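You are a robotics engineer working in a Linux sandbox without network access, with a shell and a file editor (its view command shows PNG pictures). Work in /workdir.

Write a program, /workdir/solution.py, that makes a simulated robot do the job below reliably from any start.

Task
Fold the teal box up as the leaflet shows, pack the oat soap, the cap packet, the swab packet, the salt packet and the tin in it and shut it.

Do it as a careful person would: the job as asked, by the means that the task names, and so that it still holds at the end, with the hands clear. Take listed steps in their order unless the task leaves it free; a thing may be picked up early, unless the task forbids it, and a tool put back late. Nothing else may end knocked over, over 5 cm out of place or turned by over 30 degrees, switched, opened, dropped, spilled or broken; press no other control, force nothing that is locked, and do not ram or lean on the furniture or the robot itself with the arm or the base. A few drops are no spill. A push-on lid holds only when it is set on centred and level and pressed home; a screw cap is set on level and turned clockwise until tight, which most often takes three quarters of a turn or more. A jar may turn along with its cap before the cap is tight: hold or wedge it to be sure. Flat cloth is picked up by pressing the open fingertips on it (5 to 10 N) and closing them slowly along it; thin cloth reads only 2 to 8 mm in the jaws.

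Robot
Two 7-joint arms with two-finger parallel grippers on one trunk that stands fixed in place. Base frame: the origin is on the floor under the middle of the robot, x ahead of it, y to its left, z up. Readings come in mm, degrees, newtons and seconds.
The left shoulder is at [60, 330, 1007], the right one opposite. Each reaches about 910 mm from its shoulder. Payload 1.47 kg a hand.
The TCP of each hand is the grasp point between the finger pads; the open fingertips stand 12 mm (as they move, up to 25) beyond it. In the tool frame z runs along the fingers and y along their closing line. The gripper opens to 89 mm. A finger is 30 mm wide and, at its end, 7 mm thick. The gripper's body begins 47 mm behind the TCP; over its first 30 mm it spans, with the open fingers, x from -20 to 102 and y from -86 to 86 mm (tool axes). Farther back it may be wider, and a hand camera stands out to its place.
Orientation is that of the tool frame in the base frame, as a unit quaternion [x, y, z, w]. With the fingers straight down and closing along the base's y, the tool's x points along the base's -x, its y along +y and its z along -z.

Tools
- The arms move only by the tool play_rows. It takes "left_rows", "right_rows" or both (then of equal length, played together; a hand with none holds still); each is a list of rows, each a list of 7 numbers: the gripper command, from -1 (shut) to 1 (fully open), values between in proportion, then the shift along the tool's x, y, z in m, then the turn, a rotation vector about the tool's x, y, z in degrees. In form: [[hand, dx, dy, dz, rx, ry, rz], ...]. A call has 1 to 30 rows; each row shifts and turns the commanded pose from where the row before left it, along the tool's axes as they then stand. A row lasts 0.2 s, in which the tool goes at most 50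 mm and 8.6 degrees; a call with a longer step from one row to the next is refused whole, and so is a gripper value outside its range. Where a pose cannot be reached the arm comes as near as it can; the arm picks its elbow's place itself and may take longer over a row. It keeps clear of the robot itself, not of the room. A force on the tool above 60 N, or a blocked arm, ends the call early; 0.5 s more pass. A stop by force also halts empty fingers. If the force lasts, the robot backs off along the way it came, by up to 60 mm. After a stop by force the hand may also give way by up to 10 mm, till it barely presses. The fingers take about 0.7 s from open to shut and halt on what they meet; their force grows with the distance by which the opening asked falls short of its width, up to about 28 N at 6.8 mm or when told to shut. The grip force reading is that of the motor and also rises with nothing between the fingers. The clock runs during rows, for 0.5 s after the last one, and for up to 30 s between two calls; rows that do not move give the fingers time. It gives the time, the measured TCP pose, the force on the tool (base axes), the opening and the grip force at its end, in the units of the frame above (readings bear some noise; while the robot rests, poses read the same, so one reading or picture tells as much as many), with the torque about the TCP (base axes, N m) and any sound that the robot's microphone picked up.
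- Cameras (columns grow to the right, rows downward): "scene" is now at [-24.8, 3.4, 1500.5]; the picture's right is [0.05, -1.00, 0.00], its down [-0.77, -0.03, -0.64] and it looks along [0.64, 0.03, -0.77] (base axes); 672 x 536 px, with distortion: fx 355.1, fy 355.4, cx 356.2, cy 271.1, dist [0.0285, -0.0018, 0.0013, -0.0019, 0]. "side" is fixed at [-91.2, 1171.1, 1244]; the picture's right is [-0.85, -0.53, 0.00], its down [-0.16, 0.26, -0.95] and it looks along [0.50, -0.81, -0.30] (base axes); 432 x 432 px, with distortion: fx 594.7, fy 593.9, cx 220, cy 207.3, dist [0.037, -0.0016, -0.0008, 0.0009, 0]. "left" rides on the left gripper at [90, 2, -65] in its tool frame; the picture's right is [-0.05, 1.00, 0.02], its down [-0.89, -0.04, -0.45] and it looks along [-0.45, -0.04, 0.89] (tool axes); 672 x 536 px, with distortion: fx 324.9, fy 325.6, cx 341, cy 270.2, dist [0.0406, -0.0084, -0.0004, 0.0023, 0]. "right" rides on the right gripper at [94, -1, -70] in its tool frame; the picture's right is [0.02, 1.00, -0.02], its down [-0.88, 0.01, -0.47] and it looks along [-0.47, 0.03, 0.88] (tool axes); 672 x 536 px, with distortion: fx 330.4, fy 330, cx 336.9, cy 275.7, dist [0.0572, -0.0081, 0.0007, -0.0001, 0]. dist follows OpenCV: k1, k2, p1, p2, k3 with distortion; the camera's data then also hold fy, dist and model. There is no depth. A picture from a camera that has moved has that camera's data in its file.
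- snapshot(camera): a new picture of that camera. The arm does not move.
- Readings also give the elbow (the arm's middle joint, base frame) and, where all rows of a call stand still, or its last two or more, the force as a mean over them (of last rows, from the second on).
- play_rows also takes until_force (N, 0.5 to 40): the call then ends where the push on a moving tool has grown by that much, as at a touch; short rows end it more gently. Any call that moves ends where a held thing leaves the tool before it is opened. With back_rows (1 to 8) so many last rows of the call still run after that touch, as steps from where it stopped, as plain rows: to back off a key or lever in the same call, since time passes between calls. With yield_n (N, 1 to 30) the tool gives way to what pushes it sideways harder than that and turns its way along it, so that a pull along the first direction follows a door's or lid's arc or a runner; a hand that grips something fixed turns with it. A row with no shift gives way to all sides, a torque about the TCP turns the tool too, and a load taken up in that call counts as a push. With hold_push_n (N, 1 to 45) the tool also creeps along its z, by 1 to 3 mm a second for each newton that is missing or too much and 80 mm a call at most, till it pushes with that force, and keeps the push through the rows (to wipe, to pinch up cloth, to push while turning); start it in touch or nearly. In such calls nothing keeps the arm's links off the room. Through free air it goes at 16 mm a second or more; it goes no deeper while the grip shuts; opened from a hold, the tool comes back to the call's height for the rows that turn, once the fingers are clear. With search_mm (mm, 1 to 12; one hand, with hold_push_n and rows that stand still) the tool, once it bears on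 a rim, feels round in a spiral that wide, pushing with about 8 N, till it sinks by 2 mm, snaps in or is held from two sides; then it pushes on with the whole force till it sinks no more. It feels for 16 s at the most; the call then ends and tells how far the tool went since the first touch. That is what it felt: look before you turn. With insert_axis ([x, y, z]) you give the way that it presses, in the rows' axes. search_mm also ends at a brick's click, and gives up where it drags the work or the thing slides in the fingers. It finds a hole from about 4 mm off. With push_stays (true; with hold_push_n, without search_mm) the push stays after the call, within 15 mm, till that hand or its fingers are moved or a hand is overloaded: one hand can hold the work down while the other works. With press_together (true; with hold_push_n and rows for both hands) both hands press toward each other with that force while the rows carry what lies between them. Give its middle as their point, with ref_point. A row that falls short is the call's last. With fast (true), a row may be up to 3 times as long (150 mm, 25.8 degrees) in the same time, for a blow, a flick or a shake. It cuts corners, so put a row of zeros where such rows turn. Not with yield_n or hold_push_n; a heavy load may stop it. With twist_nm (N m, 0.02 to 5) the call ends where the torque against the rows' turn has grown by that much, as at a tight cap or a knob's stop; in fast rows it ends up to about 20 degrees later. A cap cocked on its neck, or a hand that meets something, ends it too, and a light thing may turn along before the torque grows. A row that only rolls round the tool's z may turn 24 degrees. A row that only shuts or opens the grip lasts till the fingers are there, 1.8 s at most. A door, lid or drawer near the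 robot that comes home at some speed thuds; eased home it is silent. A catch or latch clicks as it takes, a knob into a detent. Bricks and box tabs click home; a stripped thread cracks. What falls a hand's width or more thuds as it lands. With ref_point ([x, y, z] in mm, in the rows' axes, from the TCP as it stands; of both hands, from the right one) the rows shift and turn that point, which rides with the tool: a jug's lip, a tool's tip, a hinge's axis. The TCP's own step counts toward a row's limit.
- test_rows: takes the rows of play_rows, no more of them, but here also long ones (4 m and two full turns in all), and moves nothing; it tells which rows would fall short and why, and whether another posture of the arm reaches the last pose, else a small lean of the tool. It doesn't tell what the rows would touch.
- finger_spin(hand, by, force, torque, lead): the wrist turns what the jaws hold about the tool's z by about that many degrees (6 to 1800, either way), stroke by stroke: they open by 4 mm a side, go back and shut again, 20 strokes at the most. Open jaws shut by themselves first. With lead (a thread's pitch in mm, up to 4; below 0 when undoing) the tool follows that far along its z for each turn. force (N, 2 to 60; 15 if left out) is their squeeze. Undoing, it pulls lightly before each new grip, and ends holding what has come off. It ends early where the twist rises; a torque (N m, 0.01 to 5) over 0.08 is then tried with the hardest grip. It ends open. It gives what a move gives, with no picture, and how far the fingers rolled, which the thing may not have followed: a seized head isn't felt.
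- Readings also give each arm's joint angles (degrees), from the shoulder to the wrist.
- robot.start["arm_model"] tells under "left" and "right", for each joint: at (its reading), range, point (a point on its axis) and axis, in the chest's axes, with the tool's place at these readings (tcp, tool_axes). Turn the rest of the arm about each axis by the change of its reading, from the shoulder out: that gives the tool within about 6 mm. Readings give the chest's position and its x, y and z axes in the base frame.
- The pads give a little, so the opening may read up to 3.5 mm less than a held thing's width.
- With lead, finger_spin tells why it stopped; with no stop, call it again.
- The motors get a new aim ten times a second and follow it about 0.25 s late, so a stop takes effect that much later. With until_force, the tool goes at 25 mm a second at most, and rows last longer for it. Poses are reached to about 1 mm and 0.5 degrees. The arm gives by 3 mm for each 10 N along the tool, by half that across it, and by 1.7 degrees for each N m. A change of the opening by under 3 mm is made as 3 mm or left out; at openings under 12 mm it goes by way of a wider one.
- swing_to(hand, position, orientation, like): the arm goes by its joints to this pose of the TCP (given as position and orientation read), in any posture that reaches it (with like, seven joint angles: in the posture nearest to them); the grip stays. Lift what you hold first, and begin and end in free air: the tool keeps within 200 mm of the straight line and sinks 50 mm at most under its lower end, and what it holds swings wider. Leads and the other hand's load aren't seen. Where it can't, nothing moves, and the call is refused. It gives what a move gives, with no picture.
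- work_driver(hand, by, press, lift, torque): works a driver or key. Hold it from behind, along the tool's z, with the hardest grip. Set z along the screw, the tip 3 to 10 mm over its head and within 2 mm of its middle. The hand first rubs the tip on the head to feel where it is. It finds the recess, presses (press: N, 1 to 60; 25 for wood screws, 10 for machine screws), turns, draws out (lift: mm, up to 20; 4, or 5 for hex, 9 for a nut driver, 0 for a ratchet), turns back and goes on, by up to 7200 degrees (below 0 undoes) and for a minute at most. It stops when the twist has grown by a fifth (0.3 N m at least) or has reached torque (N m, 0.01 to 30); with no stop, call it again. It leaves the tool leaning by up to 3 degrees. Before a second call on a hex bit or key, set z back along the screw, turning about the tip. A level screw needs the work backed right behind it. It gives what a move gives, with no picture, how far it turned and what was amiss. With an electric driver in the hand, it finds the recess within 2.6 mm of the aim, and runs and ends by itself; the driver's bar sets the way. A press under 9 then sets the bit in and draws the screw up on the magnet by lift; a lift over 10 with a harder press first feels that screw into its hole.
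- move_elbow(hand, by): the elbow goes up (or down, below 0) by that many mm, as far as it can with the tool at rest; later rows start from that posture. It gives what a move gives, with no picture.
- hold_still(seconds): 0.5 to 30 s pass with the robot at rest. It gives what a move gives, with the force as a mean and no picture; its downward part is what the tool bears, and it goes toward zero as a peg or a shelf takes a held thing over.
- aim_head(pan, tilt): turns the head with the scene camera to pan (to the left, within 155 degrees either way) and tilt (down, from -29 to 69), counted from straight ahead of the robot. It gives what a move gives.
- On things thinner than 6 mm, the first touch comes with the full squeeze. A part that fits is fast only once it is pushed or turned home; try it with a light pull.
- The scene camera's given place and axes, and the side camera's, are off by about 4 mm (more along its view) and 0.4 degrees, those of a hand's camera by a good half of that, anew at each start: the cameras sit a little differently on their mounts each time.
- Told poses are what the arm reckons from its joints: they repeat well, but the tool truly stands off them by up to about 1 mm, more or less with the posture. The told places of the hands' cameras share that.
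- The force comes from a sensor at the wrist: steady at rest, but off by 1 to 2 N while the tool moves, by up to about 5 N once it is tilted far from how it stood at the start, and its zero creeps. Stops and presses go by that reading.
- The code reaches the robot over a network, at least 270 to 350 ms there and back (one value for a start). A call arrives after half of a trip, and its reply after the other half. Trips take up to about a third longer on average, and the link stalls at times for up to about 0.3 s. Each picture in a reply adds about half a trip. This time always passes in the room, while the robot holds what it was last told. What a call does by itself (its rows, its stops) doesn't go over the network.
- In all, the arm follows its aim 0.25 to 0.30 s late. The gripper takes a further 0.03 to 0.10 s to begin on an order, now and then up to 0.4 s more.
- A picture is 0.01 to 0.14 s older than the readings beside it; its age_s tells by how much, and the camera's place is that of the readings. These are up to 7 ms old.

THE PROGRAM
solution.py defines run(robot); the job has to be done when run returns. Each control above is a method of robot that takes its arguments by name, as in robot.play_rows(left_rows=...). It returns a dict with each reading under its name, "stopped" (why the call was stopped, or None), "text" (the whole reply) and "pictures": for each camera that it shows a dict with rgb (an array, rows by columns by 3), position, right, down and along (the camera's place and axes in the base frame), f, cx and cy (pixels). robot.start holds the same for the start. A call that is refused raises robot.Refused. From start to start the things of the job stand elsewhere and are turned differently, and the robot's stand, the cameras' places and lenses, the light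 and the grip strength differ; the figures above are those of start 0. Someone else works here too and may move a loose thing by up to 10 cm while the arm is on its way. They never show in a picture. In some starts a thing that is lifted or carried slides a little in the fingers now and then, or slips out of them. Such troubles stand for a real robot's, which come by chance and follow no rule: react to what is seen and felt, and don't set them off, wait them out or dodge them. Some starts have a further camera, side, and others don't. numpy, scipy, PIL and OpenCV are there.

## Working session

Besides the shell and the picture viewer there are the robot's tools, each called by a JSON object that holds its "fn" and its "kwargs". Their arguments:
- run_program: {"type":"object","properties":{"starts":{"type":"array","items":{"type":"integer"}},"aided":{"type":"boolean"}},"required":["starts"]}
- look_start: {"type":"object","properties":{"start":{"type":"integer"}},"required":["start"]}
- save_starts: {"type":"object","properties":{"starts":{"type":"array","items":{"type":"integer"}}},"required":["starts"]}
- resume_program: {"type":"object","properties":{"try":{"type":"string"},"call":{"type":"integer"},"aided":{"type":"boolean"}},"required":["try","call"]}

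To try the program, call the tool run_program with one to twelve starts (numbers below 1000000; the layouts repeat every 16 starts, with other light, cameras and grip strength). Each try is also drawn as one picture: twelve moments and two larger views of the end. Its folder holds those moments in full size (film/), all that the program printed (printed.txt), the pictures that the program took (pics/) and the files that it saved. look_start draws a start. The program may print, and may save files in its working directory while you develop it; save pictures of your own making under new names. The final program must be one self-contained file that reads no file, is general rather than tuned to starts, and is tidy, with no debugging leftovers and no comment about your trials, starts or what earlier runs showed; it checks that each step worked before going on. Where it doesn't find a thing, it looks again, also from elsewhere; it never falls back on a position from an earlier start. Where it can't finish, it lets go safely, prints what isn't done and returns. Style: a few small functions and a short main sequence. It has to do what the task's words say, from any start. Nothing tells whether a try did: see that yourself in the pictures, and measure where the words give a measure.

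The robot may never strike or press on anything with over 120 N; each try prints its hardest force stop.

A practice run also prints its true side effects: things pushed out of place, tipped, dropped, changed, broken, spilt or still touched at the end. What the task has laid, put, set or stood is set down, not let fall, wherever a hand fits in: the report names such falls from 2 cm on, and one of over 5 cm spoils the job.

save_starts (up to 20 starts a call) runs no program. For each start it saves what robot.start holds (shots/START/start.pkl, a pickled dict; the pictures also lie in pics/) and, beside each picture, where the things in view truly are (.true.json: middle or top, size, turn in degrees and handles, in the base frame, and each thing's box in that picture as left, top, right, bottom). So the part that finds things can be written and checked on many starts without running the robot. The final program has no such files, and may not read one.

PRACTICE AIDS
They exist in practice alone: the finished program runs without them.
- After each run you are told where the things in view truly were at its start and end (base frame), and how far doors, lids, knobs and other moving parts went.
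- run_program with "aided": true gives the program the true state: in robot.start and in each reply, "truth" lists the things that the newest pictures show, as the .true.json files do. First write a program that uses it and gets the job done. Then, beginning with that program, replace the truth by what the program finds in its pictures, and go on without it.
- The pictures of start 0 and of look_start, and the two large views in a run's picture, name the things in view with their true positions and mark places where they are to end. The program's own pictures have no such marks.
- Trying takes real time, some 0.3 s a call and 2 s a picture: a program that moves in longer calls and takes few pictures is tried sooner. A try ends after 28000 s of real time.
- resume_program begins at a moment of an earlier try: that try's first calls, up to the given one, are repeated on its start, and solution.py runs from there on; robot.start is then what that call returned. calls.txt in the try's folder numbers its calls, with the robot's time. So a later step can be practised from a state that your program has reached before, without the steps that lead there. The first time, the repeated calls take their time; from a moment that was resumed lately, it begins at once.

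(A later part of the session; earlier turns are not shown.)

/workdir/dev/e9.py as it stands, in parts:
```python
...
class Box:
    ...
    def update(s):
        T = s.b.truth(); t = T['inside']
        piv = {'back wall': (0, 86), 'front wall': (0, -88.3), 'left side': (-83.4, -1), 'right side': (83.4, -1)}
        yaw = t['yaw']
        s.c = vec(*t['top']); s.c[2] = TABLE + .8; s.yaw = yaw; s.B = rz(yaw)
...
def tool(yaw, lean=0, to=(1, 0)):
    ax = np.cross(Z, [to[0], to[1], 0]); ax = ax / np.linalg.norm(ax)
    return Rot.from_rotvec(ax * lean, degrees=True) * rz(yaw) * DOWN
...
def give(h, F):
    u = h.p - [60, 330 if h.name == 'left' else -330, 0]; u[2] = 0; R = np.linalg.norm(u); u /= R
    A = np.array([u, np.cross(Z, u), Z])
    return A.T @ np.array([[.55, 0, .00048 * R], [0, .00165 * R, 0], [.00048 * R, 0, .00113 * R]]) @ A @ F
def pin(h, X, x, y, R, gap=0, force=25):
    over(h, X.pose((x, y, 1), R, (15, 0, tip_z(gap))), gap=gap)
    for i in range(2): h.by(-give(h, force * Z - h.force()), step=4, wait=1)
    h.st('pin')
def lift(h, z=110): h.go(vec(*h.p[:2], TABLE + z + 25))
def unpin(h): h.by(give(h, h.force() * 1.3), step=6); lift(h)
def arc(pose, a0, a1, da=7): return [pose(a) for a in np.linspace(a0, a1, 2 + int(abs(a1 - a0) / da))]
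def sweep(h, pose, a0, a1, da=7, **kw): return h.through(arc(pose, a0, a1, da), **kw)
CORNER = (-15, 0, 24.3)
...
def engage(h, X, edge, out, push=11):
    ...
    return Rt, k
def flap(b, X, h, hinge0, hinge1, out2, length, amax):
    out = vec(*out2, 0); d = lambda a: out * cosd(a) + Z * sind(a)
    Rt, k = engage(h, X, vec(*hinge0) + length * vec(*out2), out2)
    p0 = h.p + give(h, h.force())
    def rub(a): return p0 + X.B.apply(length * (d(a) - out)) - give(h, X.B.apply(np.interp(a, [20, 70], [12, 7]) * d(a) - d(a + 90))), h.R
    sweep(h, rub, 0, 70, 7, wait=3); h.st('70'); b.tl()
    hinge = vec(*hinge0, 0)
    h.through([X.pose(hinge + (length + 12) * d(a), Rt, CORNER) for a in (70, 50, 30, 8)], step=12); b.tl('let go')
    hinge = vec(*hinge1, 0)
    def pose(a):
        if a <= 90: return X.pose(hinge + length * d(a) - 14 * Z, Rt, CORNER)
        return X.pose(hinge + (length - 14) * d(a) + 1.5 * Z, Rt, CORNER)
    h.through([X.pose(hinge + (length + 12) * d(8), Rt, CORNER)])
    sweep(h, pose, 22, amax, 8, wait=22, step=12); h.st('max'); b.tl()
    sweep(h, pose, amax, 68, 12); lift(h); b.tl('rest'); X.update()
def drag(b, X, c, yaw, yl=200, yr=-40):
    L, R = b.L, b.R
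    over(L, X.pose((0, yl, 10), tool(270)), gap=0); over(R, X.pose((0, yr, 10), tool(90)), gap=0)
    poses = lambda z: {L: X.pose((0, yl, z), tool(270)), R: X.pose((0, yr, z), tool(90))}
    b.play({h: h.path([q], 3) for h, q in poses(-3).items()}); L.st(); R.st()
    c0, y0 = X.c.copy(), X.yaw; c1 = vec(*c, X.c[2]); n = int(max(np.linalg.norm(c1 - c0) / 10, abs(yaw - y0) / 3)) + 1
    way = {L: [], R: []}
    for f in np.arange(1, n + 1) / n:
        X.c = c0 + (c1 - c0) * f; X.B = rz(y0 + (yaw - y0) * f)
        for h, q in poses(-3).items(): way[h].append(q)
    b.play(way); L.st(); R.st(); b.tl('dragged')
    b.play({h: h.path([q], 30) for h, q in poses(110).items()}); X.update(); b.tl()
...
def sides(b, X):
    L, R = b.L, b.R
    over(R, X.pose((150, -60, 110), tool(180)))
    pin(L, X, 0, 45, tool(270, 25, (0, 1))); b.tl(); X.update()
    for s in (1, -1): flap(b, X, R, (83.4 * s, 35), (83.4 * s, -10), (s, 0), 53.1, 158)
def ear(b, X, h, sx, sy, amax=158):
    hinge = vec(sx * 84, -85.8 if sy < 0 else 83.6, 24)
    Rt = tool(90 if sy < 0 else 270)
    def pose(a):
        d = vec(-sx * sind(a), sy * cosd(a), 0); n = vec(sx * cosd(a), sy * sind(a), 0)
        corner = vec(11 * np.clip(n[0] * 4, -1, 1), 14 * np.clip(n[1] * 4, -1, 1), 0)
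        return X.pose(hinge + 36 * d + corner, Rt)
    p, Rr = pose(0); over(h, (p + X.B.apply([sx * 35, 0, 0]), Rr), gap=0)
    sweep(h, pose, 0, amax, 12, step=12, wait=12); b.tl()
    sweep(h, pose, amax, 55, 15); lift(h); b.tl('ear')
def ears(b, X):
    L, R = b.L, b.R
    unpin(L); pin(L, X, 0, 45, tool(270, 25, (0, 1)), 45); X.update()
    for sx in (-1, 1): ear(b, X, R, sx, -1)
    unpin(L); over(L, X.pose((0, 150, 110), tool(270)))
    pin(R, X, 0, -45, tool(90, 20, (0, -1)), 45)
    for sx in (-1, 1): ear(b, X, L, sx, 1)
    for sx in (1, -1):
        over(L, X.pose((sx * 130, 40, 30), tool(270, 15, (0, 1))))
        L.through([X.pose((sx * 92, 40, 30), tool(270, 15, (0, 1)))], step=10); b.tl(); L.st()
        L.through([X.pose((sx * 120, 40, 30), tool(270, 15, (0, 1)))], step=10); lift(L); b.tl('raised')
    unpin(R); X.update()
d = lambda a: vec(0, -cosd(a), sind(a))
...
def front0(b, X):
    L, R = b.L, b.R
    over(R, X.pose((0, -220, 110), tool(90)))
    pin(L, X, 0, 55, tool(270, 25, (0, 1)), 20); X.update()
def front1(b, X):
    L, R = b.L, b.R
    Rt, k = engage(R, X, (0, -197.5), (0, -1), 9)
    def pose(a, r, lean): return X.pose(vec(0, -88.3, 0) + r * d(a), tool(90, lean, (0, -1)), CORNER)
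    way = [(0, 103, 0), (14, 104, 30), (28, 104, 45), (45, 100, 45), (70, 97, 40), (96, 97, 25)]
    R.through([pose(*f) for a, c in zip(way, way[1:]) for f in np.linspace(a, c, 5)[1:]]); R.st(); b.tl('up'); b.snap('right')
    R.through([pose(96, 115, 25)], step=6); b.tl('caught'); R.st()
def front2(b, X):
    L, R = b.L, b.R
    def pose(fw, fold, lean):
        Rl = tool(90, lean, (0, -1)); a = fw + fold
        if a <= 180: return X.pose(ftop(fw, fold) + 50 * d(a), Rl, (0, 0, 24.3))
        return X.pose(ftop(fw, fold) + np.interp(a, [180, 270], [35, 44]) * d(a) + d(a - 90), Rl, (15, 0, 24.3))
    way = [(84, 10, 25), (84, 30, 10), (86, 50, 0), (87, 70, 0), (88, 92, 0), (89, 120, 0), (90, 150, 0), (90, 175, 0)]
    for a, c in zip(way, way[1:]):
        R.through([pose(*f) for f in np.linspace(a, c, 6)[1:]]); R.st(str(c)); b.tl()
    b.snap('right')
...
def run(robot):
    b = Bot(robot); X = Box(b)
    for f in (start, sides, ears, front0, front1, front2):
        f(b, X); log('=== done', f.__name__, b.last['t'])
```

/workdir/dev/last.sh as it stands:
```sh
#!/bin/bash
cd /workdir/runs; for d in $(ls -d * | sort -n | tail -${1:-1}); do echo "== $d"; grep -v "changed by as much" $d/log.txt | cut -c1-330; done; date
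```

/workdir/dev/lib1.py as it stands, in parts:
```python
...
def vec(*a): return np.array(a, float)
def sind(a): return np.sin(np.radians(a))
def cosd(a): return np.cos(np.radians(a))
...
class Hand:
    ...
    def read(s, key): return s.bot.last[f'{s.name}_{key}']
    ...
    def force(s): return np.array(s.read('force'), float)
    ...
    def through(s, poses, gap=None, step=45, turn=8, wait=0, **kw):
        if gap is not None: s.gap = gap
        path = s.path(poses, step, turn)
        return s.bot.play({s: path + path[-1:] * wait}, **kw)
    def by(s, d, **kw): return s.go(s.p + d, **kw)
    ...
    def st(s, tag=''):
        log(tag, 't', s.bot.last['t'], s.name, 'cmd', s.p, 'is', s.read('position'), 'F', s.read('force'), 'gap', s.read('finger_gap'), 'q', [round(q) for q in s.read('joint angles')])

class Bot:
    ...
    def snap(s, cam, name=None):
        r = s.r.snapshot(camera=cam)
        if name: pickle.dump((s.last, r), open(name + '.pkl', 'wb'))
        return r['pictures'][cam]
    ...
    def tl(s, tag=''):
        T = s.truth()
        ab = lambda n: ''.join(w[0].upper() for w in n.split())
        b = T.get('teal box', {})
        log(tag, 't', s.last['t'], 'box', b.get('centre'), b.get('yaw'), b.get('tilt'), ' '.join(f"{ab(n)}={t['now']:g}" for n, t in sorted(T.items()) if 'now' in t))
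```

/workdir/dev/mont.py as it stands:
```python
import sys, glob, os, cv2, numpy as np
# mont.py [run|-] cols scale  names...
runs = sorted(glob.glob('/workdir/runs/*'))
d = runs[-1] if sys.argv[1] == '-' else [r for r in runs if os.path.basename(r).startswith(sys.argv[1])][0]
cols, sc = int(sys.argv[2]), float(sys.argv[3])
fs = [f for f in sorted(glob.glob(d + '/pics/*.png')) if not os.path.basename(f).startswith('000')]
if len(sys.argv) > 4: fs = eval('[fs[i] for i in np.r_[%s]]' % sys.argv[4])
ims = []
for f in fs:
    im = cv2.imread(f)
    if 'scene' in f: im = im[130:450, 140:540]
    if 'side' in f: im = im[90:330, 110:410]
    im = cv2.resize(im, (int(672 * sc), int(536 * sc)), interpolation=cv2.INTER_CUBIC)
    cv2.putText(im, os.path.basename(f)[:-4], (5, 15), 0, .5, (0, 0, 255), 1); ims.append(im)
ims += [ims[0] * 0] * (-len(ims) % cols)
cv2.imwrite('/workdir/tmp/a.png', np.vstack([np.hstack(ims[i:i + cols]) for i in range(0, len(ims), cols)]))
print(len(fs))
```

```bash
cd /workdir && dev/last.sh | sed 's/ gap .*//'
```

```text
== 026_start12
 t 22.0 left cmd [429.  198.9 768.3] is [428.5, 198.4, 771.8] F [-3.5, 1.1, 9.5]
 t 22.0 right cmd [437.4 -41.  768.3] is [436.3, -40.4, 772.3] F [-2.6, -1.9, 8.3]
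 t 23.9 left cmd [485.  190.  768.3] is [484.2, 189.2, 772.0] F [-3.7, 0.7, 8.7]
 t 23.9 right cmd [485.  -50.  768.3] is [483.8, -47.8, 772.4] F [-4.4, -0.1, 11.4]
dragged t 23.9 box [481.0, -9.0, 747.0] 0.0 0 BW=0 FW=0 LLW=0.1 LS=0 L=-0 RFE=0 RLW=0.1 RS=0 WT=0
 t 25.6 box [481.0, -9.0, 747.0] 0.0 0 BW=-0 FW=0 LLW=0.1 LS=0 L=0 RFE=0 RLW=0.1 RS=0 WT=0
=== done start 25.6
pin t 35.5 left cmd [474.6  37.9 760.2] is [480.1, 33.9, 775.5] F [-1.1, 0.6, 24.8]
 t 35.5 box [481.0, -9.0, 747.0] 0.0 0 BW=0 FW=0 LBE=0 LS=0 L=-0 RBE=0 RFE=0 RS=0 WT=0
  engage [ 1.7  2.4 -0.6] [ 3.8 -1.5  6.6]
  engage [ 1.2  2.4 -0.8] [10.4  0.1  4.1]
70 t 45.1 right cmd [594.4  28.1 816.2] is [598.1, 29.2, 821.9] F [4.8, 0.2, 7.0]
 t 45.1 box [480.0, -9.0, 747.0] 0.0 0 BW=0 FW=0 LBE=0 LS=0 L=-0 RBE=0 RFE=0 RS=68.3 WT=-0
let go t 47.8 box [480.0, -9.0, 747.0] 0.0 0 BW=0 FW=0 LBE=0 LS=0 L=-0 RBE=0 RFE=0 RS=33.3 WT=-0
max t 59.0 right cmd [541.9 -18.  788.2] is [543.3, -16.9, 792.5] F [1.7, -2.2, 7.5]
 t 59.0 box [480.0, -9.0, 747.0] 0.0 0 BW=0 FW=0 IW=-0 LBE=0 LS=0 RBE=-30.1 RFE=-30.2 RS=150.9 WT=-0
rest t 63.8 box [480.0, -9.0, 747.0] 0.0 0 BW=0 FW=0 LBE=0 LS=0 L=-0 RBE=-13.2 RFE=-13.2 RS=87.6 WT=-0
  engage [-0.2 -2.4 -1.2] [-2.5  0.5  0.8]
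  engage [ 0.  -2.3 -1.2] [-9.5  0.5  3.7]
70 t 80.8 right cmd [366.4  24.7 819.1] is [364.4, 24.4, 821.5] F [-5.3, -2.4, 7.6]
 t 80.8 box [482.0, -9.0, 747.0] 0.0 0 BW=0 FW=0 LBE=0 LFE=0 LS=67.8 L=-0 RBE=-13.2 RFE=-13.2 RS=87.5
let go t 84.3 box [482.0, -9.0, 747.0] 0.0 0 BW=0 FW=0 LBE=0 LFE=0 LS=32.8 L=-0 RBE=-13.2 RFE=-13.2 RS=87.5
max t 95.5 right cmd [419.1 -18.  788.2] is [419.0, -17.8, 789.4] F [-2.4, -1.6, 5.9]
 t 95.5 box [483.0, -9.0, 747.0] 0.0 0 BW=0 FW=0 IW=-0 LBE=-44.1 LFE=-44.2 LS=153.8 RBE=-13.2 RS=87.5 WT=-0
rest t 99.5 box [483.0, -9.0, 747.0] 0.0 0 BW=0 FW=0 LBE=-20.5 LFE=-20.6 LS=89.2 L=-0 RBE=-13.2 RFE=-13.2 RS=87.5
=== done sides 99.5
pin t 108.8 left cmd [476.8  35.9 761.1] is [481.8, 32.1, 774.5] F [0.2, -1.4, 23.2]
 t 125.2 box [502.0, 15.0, 749.0] 5.0 2 BW=1.7 FW=-7.1 IW=0.5 LBE=-20.5 LFE=26.8 LS=106.2 RBE=-13.2 RS=87.3 WT=5.4
ear t 129.2 box [506.0, 8.0, 747.0] 12.0 0 BW=0 FW=0 LBE=-20.5 LFE=5.7 LS=89.3 RBE=-13.2 RFE=-13.2 RS=87.3 WT=1.2
 t 139.0 box [505.0, 7.0, 747.0] 12.0 0 BW=0 FW=0 IW=0.5 LBE=-20.5 LFE=5.7 LS=89.3 RFE=-13.2 RS=87.3 WT=1.2
ear t 142.9 box [504.0, 7.0, 747.0] 12.0 0 BW=0 FW=0 IW=0.5 LBE=-20.5 LS=89.3 RBE=-13.2 RFE=-13.2 RS=87.3 WT=1.2
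   !! stopped in row 4 (left hand): the held thing left the tool; the commanded pose is now the measured one
pin t 154.6 right cmd [476.4 -50.  762.7] is [481.6, -45.9, 774.2] F [-0.8, 0.5, 24.8]
 t 164.7 box [500.0, 6.0, 747.0] 12.0 0 BW=0 FW=0 IW=0.5 LBE=156.4 LFE=5.6 LS=75.4 RFE=-13.2 RS=87.2 WT=1.1
ear t 168.5 box [500.0, 6.0, 747.0] 12.0 0 BW=0 FW=0 IW=0.5 LBE=88.1 LFE=5.6 LS=75.4 RFE=-13.2 RS=87.2 WT=1.1
 t 178.3 box [500.0, 6.0, 747.0] 12.0 0 BW=0 FW=0.2 LBE=88.1 LFE=5.6 LS=75.4 RBE=-24.3 RFE=-25.2 RS=147.3 WT=1.1
ear t 182.9 box [500.0, 6.0, 747.0] 12.0 0 FW=0.2 IW=0.5 LBE=88.1 LFE=5.6 LS=75.4 RBE=-5.7 RFE=-13.5 RS=88.2 WT=1.1
 t 187.1 box [500.0, 6.0, 747.0] 12.0 0 FW=0.2 IW=0.5 LBE=88.1 LFE=5.6 LS=75.4 RBE=-5.8 RFE=-13.5 RS=116 WT=1.1
 t 187.1 left cmd [574.   38.3 800.5] is [574.3, 39.4, 800.6] F [1.0, 0.0, 0.1]
raised t 189.8 box [500.0, 6.0, 747.0] 12.0 0 FW=0.2 IW=0.5 LBE=88.1 LFE=5.6 LS=75.4 RBE=-5.8 RFE=-13.5 RS=88.2 WT=1.1
 t 195.4 box [500.0, 6.0, 747.0] 12.0 0 BW=0 FW=0.2 IW=0.5 LBE=88.1 LFE=5.6 LS=87.5 RFE=-13.5 RS=88.1 WT=1.1
 t 195.4 left cmd [390.   38.3 800.5] is [389.5, 39.2, 801.1] F [-2.1, 0.4, 0.8]
raised t 198.1 box [500.0, 6.0, 747.0] 12.0 0 BW=0 FW=0.2 IW=0.5 LBE=88.1 LFE=5.6 LS=86.1 RFE=-13.5 RS=88.1 WT=1.1
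   !! stopped in row 4 (right hand): the held thing left the tool; the commanded pose is now the measured one
=== done ears 201.4
pin t 209.4 left cmd [481.9  60.8 760.5] is [487.6, 58.8, 776.3] F [-0.3, -0.6, 24.6]
=== done front0 209.4
  engage [-0.3 -2.4 -0.8] [-1.7 -6.1  6. ]
  engage [-0.3 -2.3 -0.7] [-0.3 -9.5  3.9]
 t 219.7 right cmd [520.2 -92.8 859.2] is [520.6, -93.2, 859.3] F [0.2, 0.0, 0.1]
up t 219.7 box [500.0, 7.0, 747.0] 12.0 0 BW=0 FW=-0 LBE=88.1 LFE=6.1 LS=72 RBE=-5.8 RFE=-13.5 RS=88.1 WT=0.1
caught t 221.7 box [500.0, 7.0, 747.0] 12.0 0 BW=0 FW=-0 LBE=88.1 LFE=6.1 LS=72 RBE=-5.8 RFE=-13.5 RS=88.1 WT=0.1
 t 221.7 right cmd [519.8 -91.  877.1] is [519.4, -90.6, 877.8] F [0.1, -0.2, -0.2]
=== done front1 221.7
(84, 30, 10) t 223.5 right cmd [515.  -68.1 875.2] is [515.1, -68.1, 875.8] F [0.2, 0.2, -0.4]
 t 223.5 box [500.0, 7.0, 747.0] 12.0 0 BW=0 FW=-0 LBE=88.1 LFE=6.1 LS=72 RBE=-5.8 RFE=-13.5 RS=88.1 WT=0.1
(86, 50, 0) t 225.4 right cmd [510.2 -45.7 864.4] is [509.5, -45.1, 864.8] F [0.2, 0.0, -0.3]
 t 225.4 box [500.0, 7.0, 747.0] 12.0 0 BW=0 FW=-0 LBE=88.1 LFE=6.1 LS=72 RBE=-5.8 RFE=-13.5 RS=88.1 WT=0.1
(87, 70, 0) t 227.3 right cmd [507.7 -34.  848.6] is [507.5, -34.0, 848.9] F [0.0, 0.2, -0.1]
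 t 227.3 box [500.0, 7.0, 747.0] 12.0 0 BW=0 FW=-0 LBE=88.1 LFE=6.1 LS=72 RBE=-5.8 RFE=-13.5 RS=88.1 WT=0.1
(88, 92, 0) t 229.2 right cmd [506.5 -28.4 828.3] is [506.3, -28.3, 829.3] F [0.2, 0.1, 0.1]
 t 229.2 box [500.0, 7.0, 747.0] 12.0 0 BW=0 FW=-0 LBE=88.1 LFE=6.1 LS=72 RBE=-5.8 RFE=-13.5 RS=88.1 WT=0.1
(89, 120, 0) t 231.1 right cmd [506.5 -28.1 809.4] is [505.5, -27.4, 810.2] F [0.1, 0.1, 0.1]
 t 231.1 box [500.0, 7.0, 747.0] 12.0 0 BW=0 FW=-0 LBE=88.1 LFE=6.1 LS=72 RBE=-5.8 RFE=-13.5 RS=88.1 WT=0.1
(90, 150, 0) t 233.0 right cmd [508.8 -38.9 790.3] is [508.6, -39.0, 791.0] F [0.0, 0.1, 0.1]
 t 233.0 box [500.0, 7.0, 747.0] 12.0 0 BW=0 FW=-0 LBE=88.1 LFE=6.1 LS=72 RBE=-5.8 RFE=-13.5 RS=88.1 WT=0.1
(90, 175, 0) t 234.8 right cmd [512.2 -55.1 782.1] is [511.8, -54.6, 782.7] F [0.0, -0.1, 0.0]
 t 234.8 box [500.0, 7.0, 747.0] 12.0 0 BW=0 FW=-0 LBE=88.1 LFE=6 LS=72 RBE=-5.8 RFE=-13.5 RS=88.1 WT=0.1
=== done front2 234.8
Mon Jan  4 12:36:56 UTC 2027
```

```bash
cd /workdir
python3 - <<'E'
s=open('dev/e9.py').read()
s=s.replace("83.6, 24)","83.6, 9)").replace("corner = vec(11 * np.clip(n[0] * 4, -1, 1), 14 * np.clip(n[1] * 4, -1, 1), 0)","corner = vec(8 * np.clip(n[0] * 4, -1, 1), 15 * sy, 0)").replace("hinge + 36 * d","hinge + 43 * d")
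s=s.replace("    unpin(L); pin(L, X, 0, 45, tool(270, 25, (0, 1)), 45); X.update()\n","").replace("tool(90, 20, (0, -1)), 45)","tool(90, 20, (0, -1)))").replace("(0, 1)), 20)","(0, 1)))")
s=s.replace("""    way = [(0, 103, 0), (14, 104, 30)""","""    R.by(12 * Z, step=2.5); R.st(); b.tl('first')
    way = [(5, 103, 0), (14, 104, 30)""")
s=s.replace("(start, sides, ears, front0, front1, front2)","STAGES")
open('dev/e9.py','w').write(s)
E
(cat dev/lib1.py dev/e9.py; echo "STAGES=(ears, front0, front1, front2)") > solution.py; grep -n " 99.5" runs/026_start12/calls.txt
```

```text
34:34 99.5 s play_rows
```

```bash
cd /workdir && sed -i 's/^def unpin(h): .*/def unpin(h): h.by(give(h, h.force() * 1.3), step=6); lift(h); h.sync()/' dev/e9.py && (cat dev/lib1.py dev/e9.py; echo "STAGES=(ears, front0, front1, front2)") > solution.py
```

```text
(no output)
```

{"fn": "resume_program", "kwargs": {"try": "026_start12", "call": 34, "aided": true}}

```text
start 12: the program ran to its end; ended at 229 s after 52 calls; force stops 0; side effects: guest box is still touched; picture: runs/027_start12/film.png
truly, at the start (base frame, mm): teal box middle [436.0, -2.0, 747.0], turned 2.0 degrees; oat soap middle [665.0, -271.0, 756.0], turned 60.0 degrees; teal box inside top [436.0, -1.0, 748.0], turned 2.0 degrees; cap packet middle [547.0, 392.0, 755.0], turned 48.0 degrees; swab packet middle [532.0, -316.0, 755.0], turned 29.0 degrees; salt packet middle [751.0, -38.0, 755.0], turned 144.0 degrees; tin middle [474.0, 375.0, 755.0], turned 161.0 degrees; teal box inner wall middle [440.0, -175.0, 747.0], turned to -0.0 degrees (shut 90.0, open 0.0); teal box right front ear middle [549.0, -113.0, 747.0], turned to -0.0 degrees (shut 90.0, open 0.0); teal box wall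 top middle [440.0, -146.0, 747.0], turned to -0.0 degrees (shut 90.0, open 0.0); teal box front wall middle [439.0, -116.0, 747.0], turned to -0.0 degrees (shut 90.0, open 0.0); teal box lid middle [430.0, 222.0, 747.0], turned to 0.0 degrees (shut 90.0, open 0.0); teal box back wall middle [433.0, 112.0, 747.0], turned to -0.0 degrees (shut 90.0, open 0.0); teal box left lid wing middle [328.0, 224.0, 747.0], turned to 0.0 degrees (shut 90.0, open 0.0); teal box right lid wing middle [531.0, 229.0, 747.0], turned to 0.0 degrees (shut 90.0, open 0.0); teal box right side middle [546.0, 1.0, 747.0], turned to -0.0 degrees (shut 90.0, open 0.0)
truly, at the end (base frame, mm): teal box middle [482.0, -8.0, 747.0], turned -1.0 degrees; oat soap middle [665.0, -271.0, 756.0], turned 60.0 degrees; teal box inside top [482.0, -6.0, 748.0], turned -1.0 degrees; cap packet middle [547.0, 392.0, 755.0], turned 48.0 degrees; swab packet middle [532.0, -316.0, 755.0], turned 29.0 degrees; salt packet middle [751.0, -38.0, 755.0], turned 144.0 degrees; tin middle [474.0, 375.0, 755.0], turned 161.0 degrees; teal box right front ear middle [536.0, -94.0, 774.0], turned to 88.6 degrees (shut 90.0, open 0.0); teal box left front ear middle [427.0, -93.0, 773.0], turned to 88.1 degrees (shut 90.0, open 0.0); teal box left back ear middle [428.0, 78.0, 773.0], turned to 88.8 degrees (shut 90.0, open 0.0); teal box front wall middle [481.0, -122.0, 747.0], turned to 0.1 degrees (shut 90.0, open 0.0); teal box right back ear middle [538.0, 77.0, 774.0], turned to 89.5 degrees (shut 90.0, open 0.0); teal box back wall middle [483.0, 107.0, 747.0], turned to 0.0 degrees (shut 90.0, open 0.0); teal box wall top middle [481.0, -151.0, 747.0], turned to 3.2 degrees (shut 90.0, open 0.0); teal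 box left side middle [398.0, -7.0, 774.0], turned to 90.1 degrees (shut 90.0, open 0.0); teal box right side middle [566.0, -8.0, 774.0], turned to 88.3 degrees (shut 90.0, open 0.0)
truly, parts that move: teal box inner wall turns from 90 (shut) to 0 (open) degrees: -0 at the start, -0 to 4.2 on the way, 4.2 at the end; teal box right front ear turns from 90 (shut) to 0 (open) degrees: -0 at the start, -30.2 to 157.7 on the way, 88.6 at the end; teal box wall top turns from 90 (shut) to 0 (open) degrees: -0 at the start, -0 to 4.3 on the way, 3.2 at the end; teal box front wall turns from 90 (shut) to 0 (open) degrees: -0 at the start, -0 to 1.1 on the way, 0.1 at the end; teal box lid turns from 90 (shut) to 0 (open) degrees: 0 at the start, 0 to 0 on the way, 0 at the end; teal box back wall turns from 90 (shut) to 0 (open) degrees: -0 at the start, -0 to -0 on the way, 0 at the end; teal box left lid wing turns from 90 (shut) to 0 (open) degrees: 0 at the start, 0 to 0.1 on the way, 0 at the end; teal box right lid wing turns from 90 (shut) to 0 (open) degrees: 0 at the start, 0 to 0.1 on the way, 0 at the end
```

```bash
cd /workdir && dev/last.sh | sed 's/ gap .*//'
```

```text
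== 027_start12
 t 116.1 box [483.0, -9.0, 747.0] 0.0 0 BW=0 FW=0 IW=-0 LBE=-20.5 LFE=156.8 LS=80.7 RBE=-13.2 RS=87.5 WT=-0
ear t 120.2 box [483.0, -9.0, 747.0] 0.0 0 BW=0 FW=0 IW=-0 LBE=-20.5 LFE=88.1 LS=80.7 RBE=-13.2 RS=87.5 WT=-0
 t 130.4 box [482.0, -9.0, 747.0] 0.0 0 BW=0 FW=-0 LBE=-20.5 LFE=88.1 LS=80.7 RBE=-13.2 RFE=157.7 RS=76.1 WT=0
ear t 134.3 box [482.0, -9.0, 747.0] 0.0 0 BW=0 FW=-0 LBE=-20.5 LFE=88.1 LS=80.7 RBE=-13.2 RFE=88.7 RS=76.1 WT=0
pin t 145.4 right cmd [476.3 -49.7 761.5] is [483.3, -47.9, 774.6] F [-1.1, -0.3, 25.1]
 t 155.0 box [482.0, -9.0, 747.0] 0.0 0 BW=0 FW=0 IW=0 LBE=157.7 LFE=88.1 LS=79.8 RFE=88.6 RS=76.1 WT=0
ear t 159.8 box [482.0, -9.0, 747.0] 0.0 0 BW=0 FW=0 IW=0 LBE=88.8 LFE=88.1 LS=79.8 RFE=88.6 RS=76.1 WT=0
 t 169.7 box [482.0, -9.0, 747.0] 0.0 0 BW=0 FW=0 LBE=88.8 LFE=88.1 LS=79.8 RBE=159.4 RFE=88.6 RS=76.5 WT=0
ear t 174.7 box [482.0, -9.0, 747.0] 0.0 0 FW=0 IW=0 LBE=88.8 LFE=88.1 LS=79.8 RBE=89.6 RFE=88.6 RS=76.5 WT=0
 t 178.9 box [482.0, -9.0, 747.0] 0.0 0 BW=-0 FW=0 IW=0 LFE=88.1 LS=79.8 RBE=89.6 RFE=88.6 RS=91.5 WT=0
 t 178.9 left cmd [575.   38.3 800.5] is [577.9, 38.4, 801.8] F [6.2, -1.0, -1.5]
raised t 181.7 box [481.0, -9.0, 747.0] 0.0 0 FW=0 IW=0 LBE=88.8 LFE=88.1 LS=79.8 RBE=89.6 RFE=88.6 RS=88.4 WT=0
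 t 186.5 box [483.0, -9.0, 747.0] 0.0 0 BW=0 FW=0 LBE=88.8 LFE=88.1 LS=91.5 RBE=89.6 RFE=88.6 RS=88.4 WT=0
 t 186.5 left cmd [391.   38.3 800.5] is [386.8, 38.1, 800.1] F [-8.3, 1.9, 4.7]
raised t 189.2 box [483.0, -9.0, 747.0] 0.0 0 FW=0 IW=-0 LBE=88.8 LFE=88.1 LS=90.1 RBE=89.6 RFE=88.6 RS=88.4 WT=0
=== done ears 192.6
pin t 200.7 left cmd [474.8  47.2 760. ] is [481.2, 44.7, 775.5] F [-1.7, 1.3, 26.0]
=== done front0 200.7
  engage [ 0.7 -2.7 -1.6] [-0.6 -4.7  5.2]
  engage [ 0.7 -2.5 -1.6] [ 0.2 -9.1  4.1]
 t 207.9 right cmd [ 477.1 -214.9  781.5] is [478.9, -219.4, 780.8] F [0.7, -6.8, 0.3]
first t 207.9 box [482.0, -8.0, 747.0] -1.0 0 BW=0 FW=1.1 IW=4.2 LBE=88.8 LFE=88.1 LS=90.1 RBE=89.6 RS=88.4 WT=4.3
 t 213.0 right cmd [ 480.2 -109.   859.2] is [481.6, -109.2, 860.1] F [0.2, 0.0, 0.0]
up t 213.0 box [482.0, -8.0, 747.0] 0.0 0 BW=0 FW=0.1 LBE=88.8 LFE=88.1 LS=90.1 RBE=89.5 RFE=88.6 RS=88.4 WT=3.2
caught t 215.1 box [482.0, -8.0, 747.0] 0.0 0 BW=0 FW=0.1 LBE=88.8 LFE=88.1 LS=90.1 RBE=89.5 RFE=88.6 RS=88.4 WT=3.2
 t 215.1 right cmd [ 480.3 -107.1  877.1] is [480.8, -107.0, 877.5] F [0.0, -0.1, -0.3]
=== done front1 215.1
(84, 30, 10) t 217.1 right cmd [480.7 -83.8 875.2] is [481.8, -83.8, 875.3] F [0.1, 0.0, 0.1]
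 t 217.1 box [482.0, -8.0, 747.0] 0.0 0 BW=0 FW=0.1 LBE=88.8 LFE=88.1 LS=90.1 RBE=89.5 RFE=88.6 RS=88.4 WT=3.2
(86, 50, 0) t 219.0 right cmd [481.1 -60.9 864.4] is [482.1, -61.4, 864.5] F [0.3, 0.0, 0.1]
 t 219.0 box [482.0, -8.0, 747.0] 0.0 0 BW=0 FW=0.1 LBE=88.8 LFE=88.1 LS=90.1 RBE=89.5 RFE=88.6 RS=88.4 WT=3.2
(87, 70, 0) t 220.9 right cmd [481.3 -48.9 848.6] is [482.5, -49.5, 848.9] F [0.2, 0.0, 0.0]
 t 220.9 box [482.0, -8.0, 747.0] 0.0 0 BW=0 FW=0.1 LBE=88.8 LFE=88.1 LS=90.1 RBE=89.5 RFE=88.6 RS=88.4 WT=3.2
(88, 92, 0) t 222.8 right cmd [481.4 -43.2 828.3] is [482.5, -43.5, 829.1] F [0.2, -0.1, -0.1]
 t 222.8 box [482.0, -8.0, 747.0] 0.0 0 BW=0 FW=0.1 LBE=88.8 LFE=88.1 LS=90.1 RBE=89.5 RFE=88.6 RS=88.3 WT=3.2
(89, 120, 0) t 224.7 right cmd [481.4 -42.9 809.4] is [482.1, -43.0, 809.7] F [0.0, 0.0, 0.0]
 t 224.7 box [482.0, -8.0, 747.0] -1.0 0 BW=0 FW=0.1 LBE=88.8 LFE=88.1 LS=90.1 RBE=89.5 RFE=88.6 RS=88.3 WT=3.2
(90, 150, 0) t 226.6 right cmd [481.2 -53.9 790.3] is [482.0, -54.1, 790.8] F [0.1, 0.1, 0.0]
 t 226.6 box [482.0, -8.0, 747.0] -1.0 0 BW=0 FW=0.1 LBE=88.8 LFE=88.1 LS=90.1 RBE=89.5 RFE=88.6 RS=88.3 WT=3.2
(90, 175, 0) t 228.4 right cmd [480.9 -70.5 782.1] is [481.7, -70.5, 782.5] F [0.1, 0.0, 0.0]
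 t 228.4 box [482.0, -8.0, 747.0] -1.0 0 BW=0 FW=0.1 LBE=88.8 LFE=88.1 LS=90.1 RBE=89.5 RFE=88.6 RS=88.3 WT=3.2
=== done front2 228.4
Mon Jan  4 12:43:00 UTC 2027
```

```bash
cd /workdir && python3 - <<'E'
s=open('dev/e9.py').read()
a=s.index('def flap('); c=s.index('def drag(')
s=s[:a]+'''def prise(b, X, h, hinge0, out2, length, amax, wait=3):
    out = vec(*out2, 0); d = lambda a: out * cosd(a) + Z * sind(a)
    Rt, k = engage(h, X, vec(*hinge0) + length * vec(*out2), out2)
    p0 = h.p + give(h, h.force())
    def rub(a): return p0 + X.B.apply(length * (d(a) - out)) - give(h, X.B.apply(np.interp(a, [20, 70], [12, 7]) * d(a) - d(a + 90))), h.R
    h.through([rub(0), rub(3)] + arc(rub, 7, amax, 7), wait=wait); h.st('70'); b.tl()
    hinge = vec(*hinge0, 0)
    h.through([X.pose(hinge + (length + 12) * d(a), Rt, CORNER) for a in np.linspace(amax, 6, 4)], step=12); b.tl('let go')
    return Rt
def flap(b, X, h, hinge0, hinge1, out2, length, amax):
    out = vec(*out2, 0); d = lambda a: out * cosd(a) + Z * sind(a)
    Rt = prise(b, X, h, hinge0, out2, length, 70)
    hinge = vec(*hinge1, 0)
    def pose(a):
        if a <= 90: return X.pose(hinge + length * d(a) - 14 * Z, Rt, CORNER)
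        return X.pose(hinge + (length - 14) * d(a) + 1.5 * Z, Rt, CORNER)
    h.through([X.pose(hinge + (length + 12) * d(8), Rt, CORNER)])
    sweep(h, pose, 22, amax, 8, wait=22, step=12); h.st('max'); b.tl()
    sweep(h, pose, amax, 68, 12); lift(h); b.tl('rest'); X.update()
'''+s[c:]
a=s.index('def front1('); c=s.index('def front2(')
s=s[:a]+'''def front1(b, X):
    L, R = b.L, b.R
    prise(b, X, R, (0, -146), (0, -1), 51.5, 42, 10)
    def pose(a, r, lean=0, dz=0): return X.pose(vec(0, -88.3, dz) + r * d(a), tool(90, lean, (0, -1)), CORNER)
    way = [(7, 112, 0, -10), (7, 104, 0, -10), (25, 102, 0, -10), (45, 104, 0, -10), (70, 106, 0, -10), (96, 107, 25, -10)]
    for a, c in zip(way, way[1:]):
        R.through([pose(*f) for f in np.linspace(a, c, 6)[1:]]); R.st(str(c)); b.tl()
    b.snap('right')
    R.through([pose(96, 115, 25)], step=6); b.tl('caught'); R.st()
'''+s[c:]
open('dev/e9.py','w').write(s)
E
(cat dev/lib1.py dev/e9.py; echo "STAGES=(front1, front2)") > solution.py; grep -n " 200.7" runs/027_start12/calls.txt
```

```text
71:71 200.7 s play_rows
```

{"fn": "resume_program", "kwargs": {"try": "027_start12", "call": 71, "aided": true}}

```text
start 12: the program ran to its end; ended at 239 s after 20 calls; force stops 0; side effects: guest box is still touched; guest box inner is still touched; picture: runs/028_start12/film.png
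truly, at the start (base frame, mm): teal box middle [436.0, -2.0, 747.0], turned 2.0 degrees; oat soap middle [665.0, -271.0, 756.0], turned 60.0 degrees; teal box inside top [436.0, -1.0, 748.0], turned 2.0 degrees; cap packet middle [547.0, 392.0, 755.0], turned 48.0 degrees; swab packet middle [532.0, -316.0, 755.0], turned 29.0 degrees; salt packet middle [751.0, -38.0, 755.0], turned 144.0 degrees; tin middle [474.0, 375.0, 755.0], turned 161.0 degrees; teal box inner wall middle [440.0, -175.0, 747.0], turned to -0.0 degrees (shut 90.0, open 0.0); teal box right front ear middle [549.0, -113.0, 747.0], turned to -0.0 degrees (shut 90.0, open 0.0); teal box wall top middle [440.0, -146.0, 747.0], turned to -0.0 degrees (shut 90.0, open 0.0); teal box front wall middle [439.0, -116.0, 747.0], turned to -0.0 degrees (shut 90.0, open 0.0); teal box lid middle [430.0, 222.0, 747.0], turned to 0.0 degrees (shut 90.0, open 0.0); teal box back wall middle [433.0, 112.0, 747.0], turned to -0.0 degrees (shut 90.0, open 0.0); teal box left lid wing middle [328.0, 224.0, 747.0], turned to 0.0 degrees (shut 90.0, open 0.0); teal box right lid wing middle [531.0, 229.0, 747.0], turned to 0.0 degrees (shut 90.0, open 0.0); teal box right side middle [546.0, 1.0, 747.0], turned to -0.0 degrees (shut 90.0, open 0.0)
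truly, at the end (base frame, mm): teal box middle [482.0, -7.0, 747.0], turned -1.0 degrees; oat soap middle [665.0, -271.0, 756.0], turned 60.0 degrees; teal box inside top [482.0, -6.0, 748.0], turned -1.0 degrees; cap packet middle [547.0, 392.0, 755.0], turned 48.0 degrees; swab packet middle [532.0, -316.0, 755.0], turned 29.0 degrees; salt packet middle [751.0, -38.0, 755.0], turned 144.0 degrees; tin middle [474.0, 375.0, 755.0], turned 161.0 degrees; teal box inner wall middle [481.0, -87.0, 778.0], turned to 132.9 degrees (shut 90.0, open 0.0); teal box front wall middle [481.0, -94.0, 774.0], turned to 90.6 degrees (shut 90.0, open 0.0); teal box wall top middle [481.0, -92.0, 803.0], turned to 38.4 degrees (shut 90.0, open 0.0); teal box left front ear middle [427.0, -91.0, 773.0], turned to 90.1 degrees (shut 90.0, open 0.0); teal box right front ear middle [535.0, -93.0, 773.0], turned to 90.1 degrees (shut 90.0, open 0.0); teal box left back ear middle [428.0, 79.0, 773.0], turned to 88.8 degrees (shut 90.0, open 0.0); teal box right back ear middle [537.0, 77.0, 773.0], turned to 89.5 degrees (shut 90.0, open 0.0); teal box back wall middle [483.0, 107.0, 747.0], turned to 0.0 degrees (shut 90.0, open 0.0); teal box left side middle [399.0, -6.0, 774.0], turned to 90.5 degrees (shut 90.0, open 0.0)
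truly, parts that move: teal box inner wall turns from 90 (shut) to 0 (open) degrees: -0 at the start, -0 to 138.9 on the way, 132.9 at the end; teal box right front ear turns from 90 (shut) to 0 (open) degrees: -0 at the start, -13.2 to 157.7 on the way, 90.1 at the end; teal box wall top turns from 90 (shut) to 0 (open) degrees: -0 at the start, -0.7 to 38.4 on the way, 38.4 at the end; teal box front wall turns from 90 (shut) to 0 (open) degrees: -0 at the start, -0 to 90.6 on the way, 90.6 at the end; teal box lid turns from 90 (shut) to 0 (open) degrees: 0 at the start, 0 to 0 on the way, 0 at the end; teal box back wall turns from 90 (shut) to 0 (open) degrees: -0 at the start, -0 to -0 on the way, 0 at the end; teal box left lid wing turns from 90 (shut) to 0 (open) degrees: 0 at the start, 0 to 0 on the way, 0 at the end; teal box right lid wing turns from 90 (shut) to 0 (open) degrees: 0 at the start, 0 to 0 on the way, 0 at the end
```

```bash
cd /workdir && dev/last.sh | sed 's/ gap .*//'; python3 dev/mont.py - 2 1
```

```text
== 028_start12
  engage [-1.  -2.4 -1.5] [-0.5 -6.2  3.2]
  engage [-1.  -2.2 -1.4] [  0.6 -10.3   5.4]
70 t 210.7 right cmd [ 477.1 -201.7  802.8] is [477.4, -207.9, 804.9] F [-1.6, -9.9, 5.8]
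 t 210.7 box [482.0, -7.0, 747.0] -1.0 0 BW=0 FW=-0 IW=25.4 LBE=88.8 LFE=88.1 LS=90.1 RBE=89.6 RS=88.4 WT=13.5
let go t 213.2 box [482.0, -7.0, 747.0] -1.0 0 BW=0 FW=0.1 IW=8.6 LBE=88.8 LFE=88.1 LS=90.1 RBE=89.6 RS=88.4 WT=-0.7
(7, 104, 0, -10) t 215.0 right cmd [ 478.4 -213.5  774. ] is [478.0, -220.0, 774.8] F [0.3, -10.1, 1.0]
 t 215.0 box [482.0, -7.0, 747.0] -1.0 0 BW=0 FW=0 IW=7.5 LBE=88.8 LFE=88.1 LS=90.1 RBE=89.6 RS=88.4 WT=-0.6
(25, 102, 0, -10) t 216.9 right cmd [ 478.6 -202.7  804.4] is [478.3, -206.3, 805.8] F [-0.5, -6.6, 3.8]
 t 216.9 box [482.0, -7.0, 747.0] -1.0 0 BW=0 FW=-0 IW=30.8 LBE=88.8 LFE=88.1 LS=90.1 RBE=89.6 RS=88.4 WT=12.8
(45, 104, 0, -10) t 218.8 right cmd [ 478.9 -183.8  834.8] is [478.7, -184.0, 835.2] F [-0.6, -1.3, -0.1]
 t 218.8 box [482.0, -7.0, 747.0] -1.0 0 BW=0 FW=15.6 IW=40.1 LBE=88.8 LFE=88.1 LS=90.1 RBE=89.6 RS=88.4 WT=14.5
(70, 106, 0, -10) t 220.7 right cmd [ 479.6 -146.5  860.9] is [479.2, -146.6, 861.8] F [-0.5, -1.2, 0.6]
 t 220.7 box [482.0, -7.0, 747.0] -1.0 0 BW=0 FW=42.6 IW=40.9 LBE=88.8 LFE=88.1 LS=90.1 RBE=89.6 RS=88.4 WT=13.2
(96, 107, 25, -10) t 223.4 right cmd [ 480.2 -108.   859.1] is [479.1, -108.3, 859.7] F [0.5, -0.6, 0.7]
 t 223.4 box [482.0, -7.0, 747.0] -1.0 0 BW=0 FW=76.5 IW=35 LBE=88.8 LFE=89 LS=89.8 RBE=89.6 RS=88.4 WT=9.3
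caught t 225.4 box [482.0, -7.0, 747.0] -1.0 0 BW=0 FW=70.9 IW=27.8 LBE=88.8 LFE=88.8 LS=89.8 RBE=89.6 RS=88.3 WT=5.4
 t 225.4 right cmd [ 480.3 -107.1  877.1] is [478.8, -107.2, 877.4] F [0.3, -0.2, 0.2]
=== done front1 225.4
(84, 30, 10) t 227.3 right cmd [480.7 -83.8 875.2] is [479.4, -84.4, 875.6] F [0.0, -0.3, 1.2]
 t 227.3 box [482.0, -7.0, 747.0] -1.0 0 BW=0 FW=72.6 IW=34.9 LBE=88.8 LFE=88.8 LS=89.8 RBE=89.6 RS=88.3 WT=8.8
(86, 50, 0) t 229.2 right cmd [481.1 -60.9 864.4] is [479.2, -60.2, 864.9] F [0.8, 0.0, 1.5]
 t 229.2 box [482.0, -7.0, 747.0] -1.0 0 BW=0 FW=76.1 IW=47.5 LBE=88.8 LFE=89 LS=89.8 RBE=89.5 RS=88.3 WT=13.1
(87, 70, 0) t 231.1 right cmd [481.3 -48.9 848.6] is [479.9, -49.0, 848.9] F [0.6, 0.2, 1.5]
 t 231.1 box [482.0, -7.0, 747.0] -1.0 0 BW=0 FW=76.6 IW=67.8 LBE=88.8 LFE=89 LS=89.8 RBE=89.5 RS=88.3 WT=13.1
(88, 92, 0) t 233.0 right cmd [481.4 -43.2 828.3] is [480.2, -43.1, 828.5] F [0.5, -0.1, 1.2]
 t 233.0 box [482.0, -7.0, 747.0] -1.0 0 BW=0 FW=77.7 IW=90.7 LBE=88.8 LFE=89.1 LS=89.8 RBE=89.5 RFE=88.8 WT=12.7
(89, 120, 0) t 234.8 right cmd [481.4 -42.9 809.4] is [480.2, -42.0, 810.1] F [0.8, 2.1, 1.9]
 t 234.8 box [482.0, -7.0, 747.0] -1.0 0 BW=0 FW=82 IW=110.1 LBE=88.8 LFE=89.2 LS=89.8 RBE=89.5 RFE=89.2 WT=11.8
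(90, 150, 0) t 236.7 right cmd [481.2 -53.9 790.3] is [479.7, -53.7, 790.5] F [0.0, 1.2, 0.6]
 t 236.7 box [482.0, -7.0, 747.0] -1.0 0 BW=0 FW=89.9 IW=138.9 LBE=88.8 LFE=89.6 LS=90.4 RBE=89.5 RFE=89.6 WT=9.5
(90, 175, 0) t 238.6 right cmd [480.9 -70.5 782.1] is [479.6, -68.1, 782.8] F [0.5, 4.1, 0.9]
 t 238.6 box [482.0, -7.0, 747.0] -1.0 0 BW=0 FW=90.6 IW=134 LBE=88.8 LFE=90.1 LS=90.5 RBE=89.5 RFE=90.1 WT=36.3
=== done front2 238.6
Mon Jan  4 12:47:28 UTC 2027
2
```

```bash
cd /workdir && cat > dev/x2.py <<'E'
def front3(b, X):
    L, R = b.L, b.R
    R.by(0 * Z, wait=10); b.tl(); R.st()
    for i in range(4): R.by(X.B.apply([0, -.7, -2])); b.tl(); R.st()
    b.snap('right'); b.snap('left')
    R.by(X.B.apply([0, 10, 3]), step=4); b.tl(); R.st()
    R.by(X.B.apply([0, 25, 15]), step=4); b.tl(); R.st()
    lift(R); b.tl(); b.snap('right'); b.snap('left')
STAGES = (front3,)
E
cat dev/lib1.py dev/e9.py dev/x2.py > solution.py; tail -2 runs/028_start12/calls.txt
```

```text
90 238.6 s play_rows
91 238.9 s snapshot
```

{"fn": "resume_program", "kwargs": {"try": "028_start12", "call": 90, "aided": true}}

```text
start 12: the program ran to its end; ended at 254 s after 12 calls; force stops 0; side effects: guest box is still touched; picture: runs/029_start12/film.png
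truly, at the start (base frame, mm): teal box middle [436.0, -2.0, 747.0], turned 2.0 degrees; oat soap middle [665.0, -271.0, 756.0], turned 60.0 degrees; teal box inside top [436.0, -1.0, 748.0], turned 2.0 degrees; cap packet middle [547.0, 392.0, 755.0], turned 48.0 degrees; swab packet middle [532.0, -316.0, 755.0], turned 29.0 degrees; salt packet middle [751.0, -38.0, 755.0], turned 144.0 degrees; tin middle [474.0, 375.0, 755.0], turned 161.0 degrees; teal box inner wall middle [440.0, -175.0, 747.0], turned to -0.0 degrees (shut 90.0, open 0.0); teal box right front ear middle [549.0, -113.0, 747.0], turned to -0.0 degrees (shut 90.0, open 0.0); teal box wall top middle [440.0, -146.0, 747.0], turned to -0.0 degrees (shut 90.0, open 0.0); teal box front wall middle [439.0, -116.0, 747.0], turned to -0.0 degrees (shut 90.0, open 0.0); teal box lid middle [430.0, 222.0, 747.0], turned to 0.0 degrees (shut 90.0, open 0.0); teal box back wall middle [433.0, 112.0, 747.0], turned to -0.0 degrees (shut 90.0, open 0.0); teal box left lid wing middle [328.0, 224.0, 747.0], turned to 0.0 degrees (shut 90.0, open 0.0); teal box right lid wing middle [531.0, 229.0, 747.0], turned to 0.0 degrees (shut 90.0, open 0.0); teal box right side middle [546.0, 1.0, 747.0], turned to -0.0 degrees (shut 90.0, open 0.0)
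truly, at the end (base frame, mm): teal box middle [482.0, -8.0, 747.0], turned -1.0 degrees; oat soap middle [665.0, -271.0, 756.0], turned 60.0 degrees; teal box inside top [482.0, -7.0, 748.0], turned -1.0 degrees; cap packet middle [547.0, 392.0, 755.0], turned 48.0 degrees; swab packet middle [532.0, -316.0, 755.0], turned 29.0 degrees; salt packet middle [751.0, -38.0, 755.0], turned 144.0 degrees; tin middle [474.0, 375.0, 755.0], turned 161.0 degrees; teal box left back ear middle [428.0, 78.0, 773.0], turned to 88.8 degrees (shut 90.0, open 0.0); teal box right back ear middle [538.0, 76.0, 774.0], turned to 89.5 degrees (shut 90.0, open 0.0); teal box back wall middle [483.0, 106.0, 747.0], turned to 0.0 degrees (shut 90.0, open 0.0); teal box left side middle [398.0, -7.0, 774.0], turned to 90.1 degrees (shut 90.0, open 0.0); teal box right side middle [566.0, -9.0, 774.0], turned to 88.4 degrees (shut 90.0, open 0.0); teal box inner wall middle [481.0, -106.0, 806.0], turned to 76.3 degrees (shut 90.0, open 0.0); teal box wall top middle [480.0, -129.0, 792.0], turned to 25.1 degrees (shut 90.0, open 0.0); teal box left front ear middle [427.0, -93.0, 773.0], turned to 88.1 degrees (shut 90.0, open 0.0); teal box right front ear middle [536.0, -94.0, 774.0], turned to 88.7 degrees (shut 90.0, open 0.0)
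truly, parts that move: teal box inner wall turns from 90 (shut) to 0 (open) degrees: -0 at the start, -0 to 138.9 on the way, 76.3 at the end; teal box right front ear turns from 90 (shut) to 0 (open) degrees: -0 at the start, -0 to 90.1 on the way, 88.7 at the end; teal box wall top turns from 90 (shut) to 0 (open) degrees: -0 at the start, -0.7 to 49.8 on the way, 25.1 at the end; teal box front wall turns from 90 (shut) to 0 (open) degrees: -0 at the start, -0 to 90.6 on the way, 84.4 at the end; teal box lid turns from 90 (shut) to 0 (open) degrees: 0 at the start, 0 to 0 on the way, 0 at the end; teal box back wall turns from 90 (shut) to 0 (open) degrees: -0 at the start, -0 to -0 on the way, 0 at the end; teal box left lid wing turns from 90 (shut) to 0 (open) degrees: 0 at the start, 0 to 0 on the way, 0 at the end; teal box right lid wing turns from 90 (shut) to 0 (open) degrees: 0 at the start, 0 to 0 on the way, 0 at the end
```

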